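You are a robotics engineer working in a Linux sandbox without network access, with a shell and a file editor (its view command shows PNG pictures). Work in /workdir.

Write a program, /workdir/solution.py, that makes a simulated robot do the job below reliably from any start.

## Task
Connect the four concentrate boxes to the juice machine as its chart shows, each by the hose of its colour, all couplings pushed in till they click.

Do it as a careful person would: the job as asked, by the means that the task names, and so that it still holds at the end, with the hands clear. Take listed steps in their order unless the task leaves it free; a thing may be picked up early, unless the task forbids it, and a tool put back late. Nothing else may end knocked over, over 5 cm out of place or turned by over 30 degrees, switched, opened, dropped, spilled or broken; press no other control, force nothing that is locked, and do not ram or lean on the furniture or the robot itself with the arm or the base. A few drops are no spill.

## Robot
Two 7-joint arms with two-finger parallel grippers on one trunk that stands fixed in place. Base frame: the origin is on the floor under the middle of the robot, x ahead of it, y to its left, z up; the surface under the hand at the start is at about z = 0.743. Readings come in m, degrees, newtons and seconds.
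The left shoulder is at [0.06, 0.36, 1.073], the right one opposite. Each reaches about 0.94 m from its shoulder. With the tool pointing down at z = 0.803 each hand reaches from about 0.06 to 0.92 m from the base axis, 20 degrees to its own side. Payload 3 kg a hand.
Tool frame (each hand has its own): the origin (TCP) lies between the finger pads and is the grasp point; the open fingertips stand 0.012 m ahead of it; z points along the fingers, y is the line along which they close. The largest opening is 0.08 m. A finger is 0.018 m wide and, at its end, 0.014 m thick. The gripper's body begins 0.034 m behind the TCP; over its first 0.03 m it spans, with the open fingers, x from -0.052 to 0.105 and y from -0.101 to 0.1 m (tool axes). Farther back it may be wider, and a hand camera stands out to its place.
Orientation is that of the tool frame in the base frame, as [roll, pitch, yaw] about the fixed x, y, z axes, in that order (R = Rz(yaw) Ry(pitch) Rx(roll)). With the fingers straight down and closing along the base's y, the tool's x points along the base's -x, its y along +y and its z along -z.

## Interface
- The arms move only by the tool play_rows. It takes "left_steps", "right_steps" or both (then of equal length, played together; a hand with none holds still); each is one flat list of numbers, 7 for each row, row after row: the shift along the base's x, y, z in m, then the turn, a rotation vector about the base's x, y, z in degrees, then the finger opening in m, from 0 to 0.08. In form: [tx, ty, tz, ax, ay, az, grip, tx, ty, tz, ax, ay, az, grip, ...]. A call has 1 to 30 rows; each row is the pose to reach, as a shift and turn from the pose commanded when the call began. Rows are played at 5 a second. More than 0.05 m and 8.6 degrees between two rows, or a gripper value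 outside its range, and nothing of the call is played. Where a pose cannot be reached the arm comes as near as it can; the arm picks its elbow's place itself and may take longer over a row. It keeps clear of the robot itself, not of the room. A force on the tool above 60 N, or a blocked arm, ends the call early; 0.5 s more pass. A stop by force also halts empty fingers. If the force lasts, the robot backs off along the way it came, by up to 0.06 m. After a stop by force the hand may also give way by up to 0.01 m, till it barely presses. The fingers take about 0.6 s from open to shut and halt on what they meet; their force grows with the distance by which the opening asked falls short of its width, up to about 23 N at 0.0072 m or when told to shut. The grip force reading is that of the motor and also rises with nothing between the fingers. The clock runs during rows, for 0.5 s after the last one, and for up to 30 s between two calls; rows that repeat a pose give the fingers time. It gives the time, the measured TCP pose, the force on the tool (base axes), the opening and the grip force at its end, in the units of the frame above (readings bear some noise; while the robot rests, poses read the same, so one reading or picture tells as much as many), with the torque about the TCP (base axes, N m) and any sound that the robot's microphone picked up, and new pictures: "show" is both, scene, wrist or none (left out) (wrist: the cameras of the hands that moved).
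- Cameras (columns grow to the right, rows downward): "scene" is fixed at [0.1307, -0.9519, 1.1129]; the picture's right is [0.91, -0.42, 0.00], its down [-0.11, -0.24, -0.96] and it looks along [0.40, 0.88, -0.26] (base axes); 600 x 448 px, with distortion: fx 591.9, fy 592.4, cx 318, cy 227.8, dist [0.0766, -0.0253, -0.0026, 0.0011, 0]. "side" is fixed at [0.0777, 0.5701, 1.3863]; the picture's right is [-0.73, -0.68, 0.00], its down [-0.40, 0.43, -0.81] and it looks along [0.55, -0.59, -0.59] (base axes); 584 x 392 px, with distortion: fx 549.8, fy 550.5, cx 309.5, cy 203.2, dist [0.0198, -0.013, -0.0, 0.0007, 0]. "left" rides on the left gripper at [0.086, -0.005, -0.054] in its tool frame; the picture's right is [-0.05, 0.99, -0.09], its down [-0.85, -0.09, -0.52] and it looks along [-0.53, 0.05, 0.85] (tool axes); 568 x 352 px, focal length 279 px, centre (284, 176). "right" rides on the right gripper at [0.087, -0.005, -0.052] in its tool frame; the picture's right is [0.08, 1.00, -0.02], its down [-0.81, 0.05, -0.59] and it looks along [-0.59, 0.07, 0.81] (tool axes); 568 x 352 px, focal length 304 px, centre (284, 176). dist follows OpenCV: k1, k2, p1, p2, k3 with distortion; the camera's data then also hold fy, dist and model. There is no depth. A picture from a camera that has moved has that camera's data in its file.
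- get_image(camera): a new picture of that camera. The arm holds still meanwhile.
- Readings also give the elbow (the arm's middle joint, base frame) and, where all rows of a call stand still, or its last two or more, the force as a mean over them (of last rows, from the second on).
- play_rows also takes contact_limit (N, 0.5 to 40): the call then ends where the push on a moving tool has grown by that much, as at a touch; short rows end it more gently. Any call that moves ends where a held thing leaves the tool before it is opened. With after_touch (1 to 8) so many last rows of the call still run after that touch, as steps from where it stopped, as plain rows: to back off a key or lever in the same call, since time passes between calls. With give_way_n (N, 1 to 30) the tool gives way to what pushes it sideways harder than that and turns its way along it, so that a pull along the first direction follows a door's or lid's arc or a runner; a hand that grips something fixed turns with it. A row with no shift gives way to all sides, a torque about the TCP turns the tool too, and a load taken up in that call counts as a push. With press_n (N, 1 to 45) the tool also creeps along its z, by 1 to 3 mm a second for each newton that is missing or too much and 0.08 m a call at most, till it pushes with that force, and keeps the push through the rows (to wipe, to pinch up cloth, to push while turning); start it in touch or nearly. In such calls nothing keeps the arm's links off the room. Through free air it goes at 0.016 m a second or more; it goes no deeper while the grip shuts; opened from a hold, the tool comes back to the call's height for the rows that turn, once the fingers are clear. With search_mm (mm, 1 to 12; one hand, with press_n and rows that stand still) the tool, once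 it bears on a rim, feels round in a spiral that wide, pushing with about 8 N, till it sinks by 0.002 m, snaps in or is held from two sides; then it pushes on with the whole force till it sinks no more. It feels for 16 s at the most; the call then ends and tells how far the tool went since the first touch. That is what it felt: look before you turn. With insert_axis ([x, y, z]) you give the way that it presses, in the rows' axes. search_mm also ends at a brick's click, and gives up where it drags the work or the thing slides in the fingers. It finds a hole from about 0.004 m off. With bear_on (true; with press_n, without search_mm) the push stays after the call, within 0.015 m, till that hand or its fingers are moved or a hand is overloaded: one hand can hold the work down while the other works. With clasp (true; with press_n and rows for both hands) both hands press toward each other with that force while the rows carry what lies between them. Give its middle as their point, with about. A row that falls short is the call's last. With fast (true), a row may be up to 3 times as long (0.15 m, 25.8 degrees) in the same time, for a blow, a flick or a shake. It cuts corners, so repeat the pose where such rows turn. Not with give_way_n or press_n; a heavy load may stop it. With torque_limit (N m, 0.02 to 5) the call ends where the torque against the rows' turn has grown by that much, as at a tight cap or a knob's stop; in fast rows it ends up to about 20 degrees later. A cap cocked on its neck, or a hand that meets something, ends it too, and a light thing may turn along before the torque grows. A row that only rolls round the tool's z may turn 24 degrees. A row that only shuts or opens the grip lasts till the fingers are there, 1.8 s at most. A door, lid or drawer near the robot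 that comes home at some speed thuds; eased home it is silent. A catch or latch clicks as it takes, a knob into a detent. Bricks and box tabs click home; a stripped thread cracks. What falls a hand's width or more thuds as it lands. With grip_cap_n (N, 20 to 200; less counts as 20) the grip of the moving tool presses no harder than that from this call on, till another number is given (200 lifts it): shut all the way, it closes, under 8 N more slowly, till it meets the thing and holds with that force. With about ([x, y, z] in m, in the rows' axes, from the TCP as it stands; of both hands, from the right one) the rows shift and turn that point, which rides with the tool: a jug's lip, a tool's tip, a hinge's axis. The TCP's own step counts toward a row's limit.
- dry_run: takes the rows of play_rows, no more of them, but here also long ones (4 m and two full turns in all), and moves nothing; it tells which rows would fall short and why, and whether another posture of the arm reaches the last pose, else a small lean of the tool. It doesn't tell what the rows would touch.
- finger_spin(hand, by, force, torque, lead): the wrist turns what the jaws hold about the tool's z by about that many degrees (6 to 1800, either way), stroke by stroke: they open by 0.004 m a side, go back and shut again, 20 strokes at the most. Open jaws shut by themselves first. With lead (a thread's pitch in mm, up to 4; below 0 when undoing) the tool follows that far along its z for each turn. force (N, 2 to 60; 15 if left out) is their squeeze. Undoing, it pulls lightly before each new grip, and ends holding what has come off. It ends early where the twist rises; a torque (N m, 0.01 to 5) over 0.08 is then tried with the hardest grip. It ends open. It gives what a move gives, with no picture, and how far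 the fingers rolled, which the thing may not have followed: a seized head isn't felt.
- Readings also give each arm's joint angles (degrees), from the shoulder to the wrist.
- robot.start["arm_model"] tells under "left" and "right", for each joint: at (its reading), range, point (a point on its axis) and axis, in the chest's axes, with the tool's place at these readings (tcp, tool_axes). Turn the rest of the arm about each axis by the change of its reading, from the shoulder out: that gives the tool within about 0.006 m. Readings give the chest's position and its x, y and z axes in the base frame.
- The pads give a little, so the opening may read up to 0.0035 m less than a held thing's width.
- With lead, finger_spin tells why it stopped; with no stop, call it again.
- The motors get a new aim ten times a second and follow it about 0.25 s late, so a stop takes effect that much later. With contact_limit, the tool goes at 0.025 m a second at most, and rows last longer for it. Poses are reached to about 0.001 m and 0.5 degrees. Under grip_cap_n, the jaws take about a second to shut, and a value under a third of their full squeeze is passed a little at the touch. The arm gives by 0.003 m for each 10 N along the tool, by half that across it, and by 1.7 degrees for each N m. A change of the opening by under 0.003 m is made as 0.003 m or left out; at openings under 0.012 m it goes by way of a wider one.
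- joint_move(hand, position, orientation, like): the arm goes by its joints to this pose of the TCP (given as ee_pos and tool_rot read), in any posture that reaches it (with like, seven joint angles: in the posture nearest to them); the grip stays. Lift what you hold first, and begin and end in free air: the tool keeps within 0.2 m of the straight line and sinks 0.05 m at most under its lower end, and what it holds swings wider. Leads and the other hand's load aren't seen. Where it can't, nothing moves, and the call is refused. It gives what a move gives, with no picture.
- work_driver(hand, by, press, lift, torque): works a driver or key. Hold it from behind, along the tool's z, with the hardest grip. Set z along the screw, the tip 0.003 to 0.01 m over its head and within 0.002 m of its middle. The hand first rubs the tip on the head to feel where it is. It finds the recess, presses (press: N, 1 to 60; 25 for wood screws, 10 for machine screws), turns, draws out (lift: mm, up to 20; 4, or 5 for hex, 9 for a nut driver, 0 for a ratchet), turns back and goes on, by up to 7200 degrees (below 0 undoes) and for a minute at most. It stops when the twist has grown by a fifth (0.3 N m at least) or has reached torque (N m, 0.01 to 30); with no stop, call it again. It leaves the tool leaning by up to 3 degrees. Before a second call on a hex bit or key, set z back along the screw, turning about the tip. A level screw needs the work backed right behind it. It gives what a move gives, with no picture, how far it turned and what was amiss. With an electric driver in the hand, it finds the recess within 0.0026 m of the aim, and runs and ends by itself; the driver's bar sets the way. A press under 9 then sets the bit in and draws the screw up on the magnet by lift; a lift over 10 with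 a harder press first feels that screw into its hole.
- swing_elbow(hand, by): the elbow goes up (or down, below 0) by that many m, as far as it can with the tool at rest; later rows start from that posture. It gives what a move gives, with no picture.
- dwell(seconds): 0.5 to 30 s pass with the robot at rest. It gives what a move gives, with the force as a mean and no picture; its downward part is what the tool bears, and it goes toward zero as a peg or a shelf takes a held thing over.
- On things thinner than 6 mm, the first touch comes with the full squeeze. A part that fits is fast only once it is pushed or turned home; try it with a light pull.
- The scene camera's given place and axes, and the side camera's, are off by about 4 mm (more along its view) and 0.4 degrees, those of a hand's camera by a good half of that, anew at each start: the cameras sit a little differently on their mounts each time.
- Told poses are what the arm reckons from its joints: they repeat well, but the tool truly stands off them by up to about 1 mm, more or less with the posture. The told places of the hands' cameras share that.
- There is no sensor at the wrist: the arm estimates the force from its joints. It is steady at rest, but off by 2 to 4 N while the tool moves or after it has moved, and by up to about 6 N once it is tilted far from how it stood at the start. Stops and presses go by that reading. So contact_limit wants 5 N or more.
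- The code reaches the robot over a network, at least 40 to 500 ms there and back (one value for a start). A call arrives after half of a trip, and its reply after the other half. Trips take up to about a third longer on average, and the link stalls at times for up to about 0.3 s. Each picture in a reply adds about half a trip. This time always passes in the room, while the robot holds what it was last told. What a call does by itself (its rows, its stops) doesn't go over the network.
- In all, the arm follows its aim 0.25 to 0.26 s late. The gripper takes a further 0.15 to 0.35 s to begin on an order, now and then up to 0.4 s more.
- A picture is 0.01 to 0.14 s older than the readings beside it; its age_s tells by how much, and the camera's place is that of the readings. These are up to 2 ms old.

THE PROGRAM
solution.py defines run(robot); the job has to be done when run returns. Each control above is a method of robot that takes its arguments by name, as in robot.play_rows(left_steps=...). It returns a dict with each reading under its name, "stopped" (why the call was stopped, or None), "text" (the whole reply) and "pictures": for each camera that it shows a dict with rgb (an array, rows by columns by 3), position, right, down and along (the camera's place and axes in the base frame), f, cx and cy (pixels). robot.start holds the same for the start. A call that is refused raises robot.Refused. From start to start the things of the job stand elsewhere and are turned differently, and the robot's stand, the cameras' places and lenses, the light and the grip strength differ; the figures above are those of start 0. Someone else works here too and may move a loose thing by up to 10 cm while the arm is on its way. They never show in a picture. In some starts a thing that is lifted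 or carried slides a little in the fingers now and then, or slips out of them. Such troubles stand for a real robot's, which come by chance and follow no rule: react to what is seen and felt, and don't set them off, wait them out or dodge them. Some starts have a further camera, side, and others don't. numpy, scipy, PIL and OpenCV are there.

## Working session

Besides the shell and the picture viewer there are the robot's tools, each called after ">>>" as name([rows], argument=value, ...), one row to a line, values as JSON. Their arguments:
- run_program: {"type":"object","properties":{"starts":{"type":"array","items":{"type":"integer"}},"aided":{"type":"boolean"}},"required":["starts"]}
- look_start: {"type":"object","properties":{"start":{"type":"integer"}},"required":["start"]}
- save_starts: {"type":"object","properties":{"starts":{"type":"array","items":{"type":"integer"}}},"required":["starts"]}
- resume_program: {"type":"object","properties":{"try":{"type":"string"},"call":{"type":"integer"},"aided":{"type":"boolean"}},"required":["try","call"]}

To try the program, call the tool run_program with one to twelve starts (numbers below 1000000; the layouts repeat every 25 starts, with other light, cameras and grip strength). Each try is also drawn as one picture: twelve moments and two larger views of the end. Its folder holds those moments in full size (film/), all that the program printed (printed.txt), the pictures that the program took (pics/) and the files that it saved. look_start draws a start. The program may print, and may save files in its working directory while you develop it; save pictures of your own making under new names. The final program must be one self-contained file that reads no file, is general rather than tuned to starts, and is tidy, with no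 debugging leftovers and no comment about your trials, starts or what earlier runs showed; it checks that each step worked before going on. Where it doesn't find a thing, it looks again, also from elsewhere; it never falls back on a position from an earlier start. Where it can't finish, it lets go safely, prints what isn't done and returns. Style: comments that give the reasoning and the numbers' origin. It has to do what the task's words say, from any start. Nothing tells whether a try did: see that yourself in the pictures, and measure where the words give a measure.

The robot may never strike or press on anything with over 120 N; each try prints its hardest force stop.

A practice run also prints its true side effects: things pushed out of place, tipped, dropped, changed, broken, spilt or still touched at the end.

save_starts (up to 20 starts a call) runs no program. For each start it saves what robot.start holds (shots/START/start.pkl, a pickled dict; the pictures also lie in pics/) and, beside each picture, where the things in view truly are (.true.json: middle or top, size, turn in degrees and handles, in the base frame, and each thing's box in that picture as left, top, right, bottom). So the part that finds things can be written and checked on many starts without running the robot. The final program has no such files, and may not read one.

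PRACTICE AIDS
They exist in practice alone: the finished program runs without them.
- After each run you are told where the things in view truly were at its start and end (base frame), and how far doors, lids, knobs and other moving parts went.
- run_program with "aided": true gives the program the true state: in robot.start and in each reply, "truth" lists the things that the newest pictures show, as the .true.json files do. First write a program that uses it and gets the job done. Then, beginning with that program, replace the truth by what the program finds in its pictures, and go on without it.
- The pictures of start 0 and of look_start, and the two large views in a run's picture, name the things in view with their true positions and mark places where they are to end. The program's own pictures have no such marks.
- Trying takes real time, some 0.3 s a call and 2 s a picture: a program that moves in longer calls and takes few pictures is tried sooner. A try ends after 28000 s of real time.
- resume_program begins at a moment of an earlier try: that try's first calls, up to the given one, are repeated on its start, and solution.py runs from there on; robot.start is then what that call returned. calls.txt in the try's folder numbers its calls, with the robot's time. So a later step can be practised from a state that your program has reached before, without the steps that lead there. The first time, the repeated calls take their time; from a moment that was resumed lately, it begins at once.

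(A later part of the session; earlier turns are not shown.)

>>> run_program(starts=[701,711,713,718,723,803,805,806,808,810,816,824], aided=true)

```text
start 701: the program ran to its end; ended at 1668 s after 455 calls; force stops 1, the hardest at 60 N; side effects: none; picture: runs/052_start701/film.png
truly, at the start (base frame, m): orange hose middle [0.636, -0.13, 0.739]; orange coupling middle [0.62, 0.156, 0.744], turned 164.0 degrees; orange coupling middle [0.626, -0.416, 0.744], turned 119.0 degrees; green hose middle [0.491, -0.177, 0.742]; green coupling middle [0.451, 0.102, 0.744], turned 177.0 degrees; green coupling middle [0.442, -0.452, 0.744], turned -27.0 degrees; purple hose middle [0.645, -0.128, 0.742]; purple coupling middle [0.551, 0.127, 0.744], turned 6.0 degrees; purple coupling middle [0.579, -0.376, 0.744], turned -138.0 degrees; yellow hose middle [0.529, -0.069, 0.739]; yellow coupling middle [0.521, 0.213, 0.744], turned -23.0 degrees; yellow coupling middle [0.456, -0.34, 0.744], turned 136.0 degrees; apple concentrate box middle [0.773, 0.094, 0.83], turned -80.0 degrees; orange concentrate box middle [0.785, 0.311, 0.83], turned -55.0 degrees; grape concentrate box middle [0.751, -0.346, 0.83], turned -96.0 degrees; pineapple concentrate box middle [0.72, -0.512, 0.83], turned -57.0 degrees
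truly, at the end (base frame, m): orange hose middle [0.598, 0.076, 0.757]; orange coupling middle [0.739, 0.233, 0.784], turned 53.0 degrees; orange coupling middle [0.712, -0.085, 0.784], turned -171.0 degrees; green hose middle [0.626, -0.061, 0.774]; green coupling middle [0.726, 0.116, 0.784], turned 136.0 degrees; green coupling middle [0.642, -0.324, 0.745], turned 23.0 degrees; purple hose middle [0.55, -0.175, 0.761]; purple coupling middle [0.717, -0.027, 0.784], turned -94.0 degrees; purple coupling middle [0.639, -0.338, 0.785], turned -7.0 degrees; yellow hose middle [0.555, -0.27, 0.771]; yellow coupling middle [0.706, -0.142, 0.784], turned 84.0 degrees; yellow coupling middle [0.671, -0.44, 0.785], turned 73.0 degrees
Not done: the green hose isn't connected to the machine.

start 711: the program ran to its end; ended at 1045 s after 306 calls; force stops 2, the hardest at 60 N; side effects: ju grape box tipped; ju grape box was pushed out of place; picture: runs/052_start711/film.png
truly, at the start (base frame, m): orange hose middle [0.648, 0.017, 0.75]; orange coupling middle [0.619, 0.302, 0.755], turned 169.0 degrees; orange coupling middle [0.699, -0.263, 0.755], turned 172.0 degrees; green hose middle [0.469, -0.143, 0.75]; green coupling middle [0.544, 0.123, 0.755], turned -30.0 degrees; green coupling middle [0.529, -0.401, 0.755], turned -144.0 degrees; purple hose middle [0.603, -0.114, 0.75]; purple coupling middle [0.612, 0.171, 0.755], turned 12.0 degrees; purple coupling middle [0.627, -0.399, 0.755], turned 88.0 degrees; yellow hose middle [0.564, 0.033, 0.75]; yellow coupling middle [0.519, 0.314, 0.755], turned -178.0 degrees; yellow coupling middle [0.599, -0.25, 0.755], turned -171.0 degrees; apple concentrate box middle [0.804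, 0.18, 0.841], turned -72.0 degrees; grape concentrate box middle [0.848, -0.239, 0.841], turned -90.0 degrees; orange concentrate box middle [0.787, 0.34, 0.841], turned -95.0 degrees; pineapple concentrate box middle [0.825, -0.446, 0.841], turned -81.0 degrees
truly, at the end (base frame, m): orange hose middle [0.662, 0.171, 0.784]; orange coupling middle [0.762, 0.346, 0.795], turned -86.0 degrees; orange coupling middle [0.775, 0.006, 0.796], turned -89.0 degrees; green hose middle [0.641, 0.057, 0.77]; green coupling middle [0.753, 0.224, 0.795], turned -8.0 degrees; green coupling middle [0.776, -0.11, 0.795], turned -124.0 degrees; purple hose middle [0.849, -0.127, 0.902]; purple coupling middle [0.774, 0.063, 0.796], turned -89.0 degrees; purple coupling middle [1.024, -0.252, 0.961], turned 12.0 degrees; yellow hose middle [0.665, -0.248, 0.767]; yellow coupling middle [0.776, -0.052, 0.795], turned 1.0 degrees; yellow coupling middle [0.775, -0.442, 0.795], turned -111.0 degrees
Stopped: the four boxes can't be made out.
Not done: the purple hose isn't connected to the box.

start 713: the program ran to its end; ended at 2277 s after 624 calls; force stops 0; side effects: none; picture: runs/052_start713/film.png
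truly, at the start (base frame, m): orange hose middle [0.707, -0.04, 0.753]; orange coupling middle [0.637, 0.232, 0.757], turned -167.0 degrees; orange coupling middle [0.703, -0.323, 0.757], turned 53.0 degrees; green hose middle [0.542, -0.249, 0.754]; green coupling middle [0.507, 0.034, 0.757], turned -160.0 degrees; green coupling middle [0.577, -0.532, 0.757], turned 15.0 degrees; purple hose middle [0.643, -0.152, 0.753]; purple coupling middle [0.651, 0.131, 0.757], turned 154.0 degrees; purple coupling middle [0.597, -0.434, 0.757], turned 153.0 degrees; yellow hose middle [0.553, -0.114, 0.754]; yellow coupling middle [0.533, 0.171, 0.757], turned 11.0 degrees; yellow coupling middle [0.58, -0.398, 0.757], turned -148.0 degrees; apple concentrate box middle [0.811, 0.106, 0.843], turned -89.0 degrees; grape concentrate box middle [0.829, -0.35, 0.843], turned -120.0 degrees; orange concentrate box middle [0.867, 0.353, 0.843], turned -64.0 degrees; pineapple concentrate box middle [0.826, -0.527, 0.843], turned -78.0 degrees
truly, at the end (base frame, m): orange hose middle [0.697, 0.117, 0.771]; orange coupling middle [0.785, 0.338, 0.798], turned -16.0 degrees; orange coupling middle [0.792, -0.098, 0.798], turned -91.0 degrees; green hose middle [0.676, -0.098, 0.781]; green coupling middle [0.784, 0.101, 0.797], turned 89.0 degrees; green coupling middle [0.792, -0.215, 0.798], turned 91.0 degrees; purple hose middle [0.656, -0.19, 0.769]; purple coupling middle [0.791, -0.041, 0.798], turned -15.0 degrees; purple coupling middle [0.786, -0.346, 0.798], turned 145.0 degrees; yellow hose middle [0.667, -0.233, 0.779]; yellow coupling middle [0.791, -0.157, 0.798], turned -88.0 degrees; yellow coupling middle [0.735, -0.446, 0.798], turned 69.0 degrees

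start 718: the program ran to its end; ended at 1158 s after 326 calls; force stops 1, the hardest at 60 N; side effects: none; picture: runs/052_start718/film.png
truly, at the start (base frame, m): orange hose middle [0.726, -0.05, 0.742]; orange coupling middle [0.761, 0.231, 0.746], turned 169.0 degrees; orange coupling middle [0.744, -0.323, 0.746], turned -161.0 degrees; green hose middle [0.522, -0.269, 0.742]; green coupling middle [0.551, 0.013, 0.746], turned 168.0 degrees; green coupling middle [0.466, -0.548, 0.746], turned 158.0 degrees; purple hose middle [0.651, -0.263, 0.744]; purple coupling middle [0.665, 0.022, 0.747], turned -92.0 degrees; purple coupling middle [0.636, -0.548, 0.746], turned -23.0 degrees; yellow hose middle [0.646, -0.106, 0.742]; yellow coupling middle [0.693, 0.16, 0.746], turned -170.0 degrees; yellow coupling middle [0.544, -0.367, 0.746], turned 170.0 degrees; apple concentrate box middle [0.884, 0.016, 0.832], turned -100.0 degrees; orange concentrate box middle [0.912, 0.202, 0.832], turned -97.0 degrees; pineapple concentrate box middle [0.765, -0.586, 0.832], turned -82.0 degrees; grape concentrate box middle [0.816, -0.443, 0.832], turned -91.0 degrees
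truly, at the end (base frame, m): orange hose middle [0.707, 0.026, 0.76]; orange coupling middle [0.841, 0.206, 0.787], turned 40.0 degrees; orange coupling middle [0.804, -0.166, 0.787], turned -147.0 degrees; green hose middle [0.658, -0.144, 0.757]; green coupling middle [0.791, 0.001, 0.787], turned 78.0 degrees; green coupling middle [0.791, -0.281, 0.787], turned -164.0 degrees; purple hose middle [0.664, -0.262, 0.762]; purple coupling middle [0.812, -0.108, 0.787], turned -4.0 degrees; purple coupling middle [0.767, -0.44, 0.787], turned 168.0 degrees; yellow hose middle [0.654, -0.386, 0.762]; yellow coupling middle [0.799, -0.224, 0.787], turned -3.0 degrees; yellow coupling middle [0.756, -0.567, 0.787], turned 157.0 degrees

start 723: the program ran to its end; ended at 1721 s after 443 calls; force stops 6, the hardest at 88 N; side effects: ju apple a on the floor; ju apple b on the floor; picture: runs/052_start723/film.png
truly, at the start (base frame, m): orange hose middle [0.723, 0.042, 0.748]; orange coupling middle [0.752, 0.328, 0.753], turned 136.0 degrees; orange coupling middle [0.713, -0.243, 0.753], turned 144.0 degrees; green hose middle [0.626, -0.095, 0.753]; green coupling middle [0.659, 0.183, 0.753], turned 171.0 degrees; green coupling middle [0.493, -0.335, 0.753], turned -38.0 degrees; purple hose middle [0.637, -0.217, 0.748]; purple coupling middle [0.674, 0.067, 0.753], turned 40.0 degrees; purple coupling middle [0.606, -0.5, 0.753], turned 158.0 degrees; yellow hose middle [0.61, -0.01, 0.749]; yellow coupling middle [0.565, 0.272, 0.753], turned 69.0 degrees; yellow coupling middle [0.645, -0.295, 0.754], turned -87.0 degrees; apple concentrate box middle [0.837, 0.098, 0.839], turned -73.0 degrees; orange concentrate box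 middle [0.871, 0.249, 0.839], turned -86.0 degrees; grape concentrate box middle [0.828, -0.35, 0.839], turned -128.0 degrees
truly, at the end (base frame, m): orange hose middle [0.664, 0.071, 0.767]; orange coupling middle [0.782, 0.25, 0.794], turned 26.0 degrees; orange coupling middle [0.793, -0.089, 0.794], turned -134.0 degrees; green hose middle [0.273, -0.561, 0.011]; green coupling middle [0.072, -0.455, 0.013], turned -108.0 degrees; green coupling middle [0.429, -0.426, 0.013], turned 173.0 degrees; purple hose middle [0.679, -0.223, 0.764]; purple coupling middle [0.793, -0.032, 0.794], turned 7.0 degrees; purple coupling middle [0.796, -0.404, 0.794], turned -162.0 degrees; yellow hose middle [0.698, -0.363, 0.776]; yellow coupling middle [0.795, -0.147, 0.794], turned -44.0 degrees; yellow coupling middle [0.799, -0.574, 0.794], turned -100.0 degrees
Not done: the green hose isn't connected to the machine.
Not done: the green hose isn't connected to the box.

start 803: the program ran to its end; ended at 1476 s after 406 calls; force stops 0; side effects: none; picture: runs/052_start803/film.png
truly, at the start (base frame, m): orange hose middle [0.613, -0.062, 0.745]; orange coupling middle [0.576, 0.218, 0.75], turned -171.0 degrees; orange coupling middle [0.616, -0.347, 0.75], turned 127.0 degrees; green hose middle [0.497, -0.211, 0.745]; green coupling middle [0.388, 0.042, 0.75], turned 92.0 degrees; green coupling middle [0.469, -0.477, 0.75], turned -29.0 degrees; purple hose middle [0.548, -0.213, 0.745]; purple coupling middle [0.495, 0.067, 0.75], turned 137.0 degrees; purple coupling middle [0.573, -0.498, 0.75], turned 149.0 degrees; yellow hose middle [0.643, -0.011, 0.745]; yellow coupling middle [0.584, 0.263, 0.75], turned -160.0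 degrees; yellow coupling middle [0.66, -0.294, 0.75], turned 177.0 degrees; grape concentrate box middle [0.778, -0.309, 0.836], turned -85.0 degrees; pineapple concentrate box middle [0.77, -0.527, 0.836], turned -86.0 degrees; apple concentrate box middle [0.747, 0.147, 0.836], turned -86.0 degrees
truly, at the end (base frame, m): orange hose middle [0.577, 0.105, 0.764]; orange coupling middle [0.684, 0.296, 0.791], turned -88.0 degrees; orange coupling middle [0.706, -0.066, 0.79], turned 175.0 degrees; green hose middle [0.577, -0.038, 0.762]; green coupling middle [0.693, 0.143, 0.79], turned 40.0 degrees; green coupling middle [0.711, -0.181, 0.791], turned -141.0 degrees; purple hose middle [0.564, -0.167, 0.765]; purple coupling middle [0.702, -0.008, 0.791], turned 17.0 degrees; purple coupling middle [0.69, -0.307, 0.79], turned -171.0 degrees; yellow hose middle [0.608, -0.328, 0.761]; yellow coupling middle [0.708, -0.123, 0.791], turned 94.0 degrees; yellow coupling middle [0.72, -0.519, 0.791], turned 137.0 degrees

start 805: the program ran to its end; ended at 1504 s after 413 calls; force stops 2, the hardest at 60 N; side effects: none; picture: runs/052_start805/film.png
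truly, at the start (base frame, m): orange hose middle [0.642, -0.003, 0.75]; orange coupling middle [0.649, 0.283, 0.755], turned 23.0 degrees; orange coupling middle [0.682, -0.284, 0.755], turned 154.0 degrees; green hose middle [0.459, -0.097, 0.75]; green coupling middle [0.497, 0.18, 0.755], turned -166.0 degrees; green coupling middle [0.478, -0.365, 0.755], turned -157.0 degrees; purple hose middle [0.558, -0.219, 0.75]; purple coupling middle [0.547, 0.067, 0.755], turned 137.0 degrees; purple coupling middle [0.569, -0.505, 0.755], turned 153.0 degrees; yellow hose middle [0.596, -0.113, 0.75]; yellow coupling middle [0.569, 0.172, 0.755], turned 6.0 degrees; yellow coupling middle [0.628, -0.397, 0.755], turned -179.0 degrees; apple concentrate box middle [0.752, 0.106, 0.841], turned -97.0 degrees; orange concentrate box middle [0.791, 0.267, 0.841], turned -66.0 degrees; grape concentrate box middle [0.78, -0.359, 0.841], turned -90.0 degrees; pineapple concentrate box middle [0.741, -0.541, 0.841], turned -41.0 degrees
truly, at the end (base frame, m): orange hose middle [0.621, 0.099, 0.768]; orange coupling middle [0.738, 0.285, 0.795], turned 38.0 degrees; orange coupling middle [0.732, -0.088, 0.795], turned -164.0 degrees; green hose middle [0.593, -0.051, 0.769]; green coupling middle [0.714, 0.109, 0.795], turned -5.0 degrees; green coupling middle [0.729, -0.204, 0.795], turned -170.0 degrees; purple hose middle [0.593, -0.193, 0.769]; purple coupling middle [0.735, -0.03, 0.796], turned -99.0 degrees; purple coupling middle [0.702, -0.36, 0.795], turned -164.0 degrees; yellow hose middle [0.596, -0.308, 0.768]; yellow coupling middle [0.732, -0.146, 0.796], turned 88.0 degrees; yellow coupling middle [0.714, -0.472, 0.795], turned -146.0 degrees

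start 806: the program ran to its end; ended at 1500 s after 402 calls; force stops 0; side effects: none; picture: runs/052_start806/film.png
truly, at the start (base frame, m): orange hose middle [0.613, -0.058, 0.749]; orange coupling middle [0.613, 0.229, 0.753], turned 172.0 degrees; orange coupling middle [0.613, -0.343, 0.753], turned 141.0 degrees; green hose middle [0.484, -0.097, 0.751]; green coupling middle [0.418, 0.17, 0.753], turned -9.0 degrees; green coupling middle [0.481, -0.381, 0.753], turned 152.0 degrees; purple hose middle [0.628, -0.136, 0.751]; purple coupling middle [0.689, 0.141, 0.753], turned 171.0 degrees; purple coupling middle [0.583, -0.415, 0.753], turned 8.0 degrees; yellow hose middle [0.496, 0.003, 0.75]; yellow coupling middle [0.504, 0.28, 0.753], turned -23.0 degrees; yellow coupling middle [0.533, -0.261, 0.754], turned -63.0 degrees; apple concentrate box middle [0.747, 0.269, 0.839], turned -64.0 degrees; grape concentrate box middle [0.745, -0.249, 0.839], turned -99.0 degrees; pineapple concentrate box middle [0.782, -0.461, 0.839], turned -122.0 degrees; orange concentrate box middle [0.754, 0.471, 0.839], turned -29.0 degrees
truly, at the end (base frame, m): orange hose middle [0.606, 0.234, 0.767]; orange coupling middle [0.705, 0.439, 0.794], turned -8.0 degrees; orange coupling middle [0.711, 0.026, 0.794], turned 139.0 degrees; green hose middle [0.595, 0.095, 0.768]; green coupling middle [0.705, 0.294, 0.794], turned 10.0 degrees; green coupling middle [0.711, -0.09, 0.794], turned -117.0 degrees; purple hose middle [0.587, -0.099, 0.766]; purple coupling middle [0.711, 0.083, 0.794], turned -89.0 degrees; purple coupling middle [0.705, -0.261, 0.794], turned -148.0 degrees; yellow hose middle [0.597, -0.226, 0.775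]; yellow coupling middle [0.711, -0.033, 0.794], turned 90.0 degrees; yellow coupling middle [0.707, -0.421, 0.794], turned 91.0 degrees

start 808: the program ran to its end; ended at 1404 s after 395 calls; force stops 0; side effects: none; picture: runs/052_start808/film.png
truly, at the start (base frame, m): orange hose middle [0.582, 0.083, 0.746]; orange coupling middle [0.549, 0.366, 0.749], turned 11.0 degrees; orange coupling middle [0.663, -0.191, 0.749], turned -171.0 degrees; green hose middle [0.417, -0.08, 0.745]; green coupling middle [0.491, 0.185, 0.749], turned -127.0 degrees; green coupling middle [0.469, -0.35, 0.749], turned -160.0 degrees; purple hose middle [0.582, -0.038, 0.746]; purple coupling middle [0.519, 0.231, 0.749], turned 54.0 degrees; purple coupling middle [0.675, -0.293, 0.749], turned -144.0 degrees; yellow hose middle [0.452, -0.016, 0.744]; yellow coupling middle [0.439, 0.267, 0.749], turned 176.0 degrees; yellow coupling middle [0.525, -0.282, 0.749], turned -159.0 degrees; apple concentrate box middle [0.767, 0.237, 0.835], turned -85.0 degrees; grape concentrate box middle [0.76, -0.205, 0.835], turned -81.0 degrees; orange concentrate box middle [0.726, 0.445, 0.835], turned -144.0 degrees; pineapple concentrate box middle [0.737, -0.433, 0.835], turned -165.0 degrees
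truly, at the end (base frame, m): orange hose middle [0.587, 0.155, 0.759]; orange coupling middle [0.682, 0.351, 0.79], turned 100.0 degrees; orange coupling middle [0.713, 0.051, 0.789], turned 180.0 degrees; green hose middle [0.609, 0.061, 0.769]; green coupling middle [0.68, 0.231, 0.79], turned 145.0 degrees; green coupling middle [0.718, -0.065, 0.79], turned 130.0 degrees; purple hose middle [0.608, -0.063, 0.768]; purple coupling middle [0.709, 0.109, 0.79], turned 96.0 degrees; purple coupling middle [0.7, -0.208, 0.79], turned 124.0 degrees; yellow hose middle [0.636, -0.222, 0.764]; yellow coupling middle [0.714, -0.007, 0.789], turned -67.0 degrees; yellow coupling middle [0.73, -0.447, 0.789], turned 155.0 degrees

start 810: the program ran to its end; ended at 3425 s after 859 calls; force stops 0; side effects: none; picture: runs/052_start810/film.png
truly, at the start (base frame, m): orange hose middle [0.612, 0.093, 0.74]; orange coupling middle [0.632, 0.378, 0.744], turned 130.0 degrees; orange coupling middle [0.619, -0.193, 0.744], turned 142.0 degrees; green hose middle [0.46, -0.04, 0.741]; green coupling middle [0.422, 0.243, 0.744], turned -179.0 degrees; green coupling middle [0.512, -0.317, 0.744], turned -168.0 degrees; purple hose middle [0.558, 0.09, 0.74]; purple coupling middle [0.528, 0.365, 0.744], turned -176.0 degrees; purple coupling middle [0.534, -0.193, 0.744], turned 173.0 degrees; yellow hose middle [0.452, 0.055, 0.742]; yellow coupling middle [0.468, 0.34, 0.744], turned 96.0 degrees; yellow coupling middle [0.461, -0.229, 0.745], turned -86.0 degrees; apple concentrate box middle [0.724, 0.262, 0.83], turned -88.0 degrees; pineapple concentrate box middle [0.705, -0.342, 0.83], turned -72.0 degrees; orange concentrate box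 middle [0.738, 0.445, 0.83], turned -98.0 degrees; grape concentrate box middle [0.765, -0.178, 0.83], turned -71.0 degrees
truly, at the end (base frame, m): orange hose middle [0.534, 0.21, 0.762]; orange coupling middle [0.652, 0.382, 0.785], turned -114.0 degrees; orange coupling middle [0.677, 0.077, 0.785], turned 83.0 degrees; green hose middle [0.574, 0.045, 0.763]; green coupling middle [0.639, 0.255, 0.785], turned 73.0 degrees; green coupling middle [0.685, -0.039, 0.785], turned 117.0 degrees; purple hose middle [0.583, -0.03, 0.765]; purple coupling middle [0.674, 0.135, 0.785], turned 110.0 degrees; purple coupling middle [0.69, -0.191, 0.785], turned 108.0 degrees; yellow hose middle [0.586, -0.128, 0.772]; yellow coupling middle [0.682, 0.019, 0.784], turned 96.0 degrees; yellow coupling middle [0.7, -0.338, 0.785], turned -93.0 degrees

start 816: the program ran to its end; ended at 1385 s after 373 calls; force stops 0; side effects: none; picture: runs/052_start816/film.png
truly, at the start (base frame, m): orange hose middle [0.675, -0.073, 0.753]; orange coupling middle [0.687, 0.212, 0.756], turned 171.0 degrees; orange coupling middle [0.687, -0.356, 0.756], turned -5.0 degrees; green hose middle [0.601, -0.255, 0.752]; green coupling middle [0.549, 0.026, 0.756], turned -80.0 degrees; green coupling middle [0.648, -0.538, 0.756], turned 157.0 degrees; purple hose middle [0.682, -0.179, 0.752]; purple coupling middle [0.781, 0.085, 0.756], turned 85.0 degrees; purple coupling middle [0.685, -0.448, 0.756], turned -162.0 degrees; yellow hose middle [0.563, -0.01, 0.752]; yellow coupling middle [0.673, 0.253, 0.756], turned 112.0 degrees; yellow coupling middle [0.484, -0.279, 0.756], turned 161.0 degrees; grape concentrate box middle [0.8, -0.354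, 0.842], turned -117.0 degrees; pineapple concentrate box middle [0.783, -0.525, 0.842], turned -139.0 degrees
truly, at the end (base frame, m): orange hose middle [0.681, 0.093, 0.774]; orange coupling middle [0.812, 0.275, 0.797], turned 30.0 degrees; orange coupling middle [0.785, -0.095, 0.797], turned -73.0 degrees; green hose middle [0.643, -0.062, 0.768]; green coupling middle [0.774, 0.087, 0.797], turned 67.0 degrees; green coupling middle [0.776, -0.21, 0.797], turned 147.0 degrees; purple hose middle [0.648, -0.191, 0.768]; purple coupling middle [0.79, -0.037, 0.797], turned 50.0 degrees; purple coupling middle [0.76, -0.361, 0.797], turned -150.0 degrees; yellow hose middle [0.664, -0.358, 0.782]; yellow coupling middle [0.78, -0.153, 0.797], turned 110.0 degrees; yellow coupling middle [0.745, -0.579, 0.797], turned 174.0 degrees

start 824: the program ran to its end; ended at 2008 s after 567 calls; force stops 3, the hardest at 60 N; side effects: none; picture: runs/052_start824/film.png
truly, at the start (base frame, m): orange hose middle [0.601, -0.027, 0.738]; orange coupling middle [0.6, 0.258, 0.741], turned 170.0 degrees; orange coupling middle [0.582, -0.313, 0.742], turned -95.0 degrees; green hose middle [0.431, -0.191, 0.737]; green coupling middle [0.376, 0.09, 0.741], turned 83.0 degrees; green coupling middle [0.463, -0.476, 0.741], turned 116.0 degrees; purple hose middle [0.555, -0.104, 0.737]; purple coupling middle [0.55, 0.178, 0.741], turned -2.0 degrees; purple coupling middle [0.637, -0.373, 0.741], turned 162.0 degrees; yellow hose middle [0.506, 0.032, 0.737]; yellow coupling middle [0.511, 0.318, 0.741], turned -8.0 degrees; yellow coupling middle [0.518, -0.254, 0.741], turned 173.0 degrees; apple concentrate box middle [0.727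, 0.14, 0.827], turned -61.0 degrees; grape concentrate box middle [0.749, -0.337, 0.827], turned -98.0 degrees; orange concentrate box middle [0.733, 0.342, 0.827], turned -133.0 degrees; pineapple concentrate box middle [0.761, -0.516, 0.827], turned -130.0 degrees
truly, at the end (base frame, m): orange hose middle [0.568, 0.147, 0.757]; orange coupling middle [0.671, 0.348, 0.782], turned -5.0 degrees; orange coupling middle [0.692, -0.037, 0.783], turned -85.0 degrees; green hose middle [0.566, -0.025, 0.756]; green coupling middle [0.682, 0.162, 0.782], turned 73.0 degrees; green coupling middle [0.699, -0.153, 0.782], turned -153.0 degrees; purple hose middle [0.6, -0.161, 0.769]; purple coupling middle [0.69, 0.021, 0.782], turned 69.0 degrees; purple coupling middle [0.702, -0.346, 0.782], turned -156.0 degrees; yellow hose middle [0.599, -0.303, 0.754]; yellow coupling middle [0.696, -0.095, 0.782], turned -87.0 degrees; yellow coupling middle [0.71, -0.506, 0.782], turned -144.0 degrees
```

```bash
cd /workdir && dev/sum.sh 052
```

```text
== runs/052_start701 real 01:31:01 real 02:03:00  untwist 5 reach 0
Po Py Po Py Pg Pp | c71 ob Lfree | c85 ob L - - - - - OVER103! + | c114 om Rrake | c126 om Rfree | c141 om L - - - + | c164 pb R - - - - + | c191 pm Rfree | c205 pm Lfree | c219 pm Lrake | c231 pm Lfree | c245 pm Lfree | c260 pm Lrake | c272 pm Lfree | c287 pm L - - - - + | c309 yb Rfree | c323 yb R - - - - + | c350 ym Rfree | c364 ym R - - - - + | c386 gb R - - - + | c414 gm Rfree hooked hooked hooked hooked | c437 none | c443 none | c449 none | c455 none
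== runs/052_start711 real 01:31:02 real 01:51:59  untwist 3 reach 2
Pg Py Po | c48 ob Lfree | c63 ob L - - - - + | c90 om R - - - - + | c113 pb Rfree | c127 pb R - - OVER141! - + | c153 pm Lfree | c167 pm R - - - - - - + hooked reach192! reach193! unseen {purple/box} | c196 yb R - - - OVER212! + unseen {purple/box} | c223 ym R - - - - + unseen {purple/box} | c247 gb L - - - - + unseen {purple/box} | c275 gm L - - + unseen {purple/box} | c297 none
== runs/052_start713 real 01:31:25 real 02:14:09  untwist 4 reach 2
Pg Pp Po Py Po | c73 ob Lfree | c87 ob L - - - + | c114 om Rrake | c126 om Rfree | c140 om R elbow reach148! - - - + | c162 pb Rfree | c176 pb R - + | c201 pm R elbow reach210! - - + | c223 yb Rfree | c238 yb R - - - + | c265 ym Lfree TAKE! | c279 ym Lfree | c293 ym Lfree | c308 ym R - - - - NONE! | c336 ym Rfree | c350 gb Rfree | c365 gb Rfree TAKE! | c379 gb Rfree unseen {yellow/box} | c394 yb Rfree TAKE! Py | c418 gb Rfree | c433 gb Rfree | c448 gb R NONE! | c468 ym Rfree | c482 ym Lfree | c496 ym Rfree slip507! | c510 ym Rfree | c524 ym R - - - + | c548 gm Rrake TAKE! | c562 gm Rrake hooked | c576 gm R - - - + | c598 gb R - - +
== runs/052_start718 real 01:32:17 real 01:53:35  untwist 3 reach 0
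Pg Py Po Pp | c48 ob Lrake | c60 ob L - - - - + | c88 om R - - - - + | c110 gb R - - - - + | c139 gm R - - - - + | c163 pb R - - - - + | c191 pm Rfree OVER198! | c208 pm Lrake hooked | c222 pm Rfree | c236 pm R - - - - - + | c260 yb R - - - - + | c288 ym Lfree | c302 ym R - - - - +
== runs/052_start723 real 01:31:52 real 02:02:44  untwist 5 reach 0
Po Pp Po Py Po Pg Po Po Po Po | c109 ob Lfree | c124 ob L - - - - - + | c153 om Rrake | c165 om Rfree | c179 om L - - + | c200 gb Lrake | c212 gb Lfree | c226 gb R - - - - OVER243! - OVER244! - OVER245! - OVER246! - OVER247! - regrip - - - regrip NONE! | c275 gb Lfree | c290 gb Rfree | c304 pb R - - - - - - - OVER324! + slip332! | c335 pm L - - - - + | c358 yb Rfree | c372 yb R - - - - - + | c402 ym R - - - + | c424 none | c430 none | c437 none | c443 none
== runs/052_start803 real 01:31:13 real 01:56:59  untwist 2 reach 0
Pg Py Pp Pp Pp Pp Pp Pp Pp Pp Pp | c106 yb Rrake | c118 gb R - - - - + | c147 gm L - - - - + | c170 yb Rrake | c182 yb Rfree | c196 yb Rfree | c211 yb R - - - - + | c239 ym Lfree | c253 ym R - - - - - - + | c278 ob Rfree | c293 ob L - - - + | c320 om L - - - - - + | c344 pb R - - - - + | c371 pm Lfree | c385 pm R - - - +
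== runs/052_start805 real 01:31:15 real 01:55:29  untwist 3 reach 4
Po Py reach30! reach31! reach32! reach33! Pg Py Py Py Pp Py OVER95! Py Py Py | c141 ob L - - - - + | c169 om R - - - + | c191 yb R - - - - + | c219 ym Rfree | c233 ym Lrake | c245 ym Rfree | c259 ym R - - - - - + | c283 pb R - - - + | c311 pm Rfree | c325 pm L - - - - - + | c348 gb R - - - - - - - - - OVER370! - - - regrip + | c389 gm R - - - - +
== runs/052_start806 real 01:32:24 real 01:59:46  untwist 6 reach 2
Po Pp Po Py Pg Py | c82 pb R - - - + | c109 pm Lrake | c121 pm Rfree | c135 pm L elbow reach143! - - - - - + | c159 gb Lfree | c174 ob L - - - - - + | c203 om Rfree | c217 om L - - - - - + | c241 gb Lfree | c257 gb Lfree | c272 gb L - - - - + | c300 gm Lfree | c315 gm R - - - + | c337 yb R elbow reach348! - - - + | c365 ym Rfree | c379 ym R - - +
== runs/052_start808 real 01:32:15 real 01:59:35  untwist 5 reach 4
Po Py Py Pp Pp Pp Pp Pp Pp Pp Pp Pp | c128 ob L + | c152 om L + | c172 yb R + | c196 ym Rfree | c210 ym R + | c229 gb R - - + reach252! reach253! | c256 gm Rfree | c270 gm L + | c289 pb Rfree | c303 pb L - - + reach326! reach327! | c331 pm Lfree | c347 pm Lfree | c361 pm R - - - - - - - - regrip +
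== runs/052_start810 real 01:31:51 real 02:44:16  untwist 10 reach 2
Po Pp Pg Py Pg Py Po Pp Pg Py Pg Pg | c114 ob Rfree | c129 ob Lfree | c143 gb R + reach164! reach165! | c168 gm L - - + | c189 pb L - + | c215 pm Lfree | c229 pm R - - + | c251 ob L - - - + | c278 om Rfree | c292 om Lfree | c306 om Lfree | c321 om Lfree | c336 om Lfree | c350 om Lfree | c364 om L - - - + | c386 yb Rfree | c401 yb Rfree | c416 yb R - - - - + | c444 ym Rfree | c458 ym Lfree | c472 ym Rfree | c487 ym Rfree | c503 ym Lfree | c517 ym Lfree | c532 ym Rfree | c547 ym Lfree | c562 ym Lfree | c580 ym Lfree | c594 ym Rfree TAKE! | c608 ym Lfree | c623 ym Lfree | c638 ym Lfree | c654 ym Lfree | c671 ym Lfree | c685 ym Lfree | c699 ym Rfree | c713 ym Lfree | c728 ym Lfree | c742 ym Lfree hooked unseen {purple/box} | c760 ym L - - - - - - - - - - - - regrip NONE! Pp half {yellow/machine} | c807 ym Lfree | c822 ym Lfree | c836 ym L - - - - - +
== runs/052_start816 real 01:31:51 real 01:57:30  untwist 6 reach 1
Po Py Po Pp Pg Py Pg | c92 pb R - - - + | c118 pm Rfree | c134 pm R - - - - - + | c158 ob Lfree | c173 gb Rfree | c187 gb R - - - - - + | c217 gm R - - + | c237 ob L - - - + | c263 om Rrake | c275 om Lfree | c289 om R - - + | c309 yb R elbow reach320! - - - + | c337 ym Lfree | c351 ym R - - +
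== runs/052_start824 real 01:31:40 real 02:11:57  untwist 8 reach 1
Po Py Pg Py Po Pp Po | c83 pb Rfree | c97 ob Lrake | c109 gb R - - OVER124! + | c136 gm L - + | c156 pb R - - - - OVER173! + | c184 pm Rfree | c199 pm R - - - - - + | c224 ob L - - + | c250 om Rfree | c265 om Lfree TAKE! | c280 om Rfree | c294 om Rfree | c309 om Lfree | c324 om Lfree | c338 om Lfree | c353 yb Rfree | c367 yb Rfree | c382 yb R elbow reach393! - - - OVER399! + | c410 ym Lfree | c424 ym Rfree | c439 ym Lfree | c453 ym Lfree unseen {green/box} | c469 gb Lfree TAKE! Pg | c495 ym Lfree | c509 ym R - - - + | c531 om Lfree | c545 om L - - +
```

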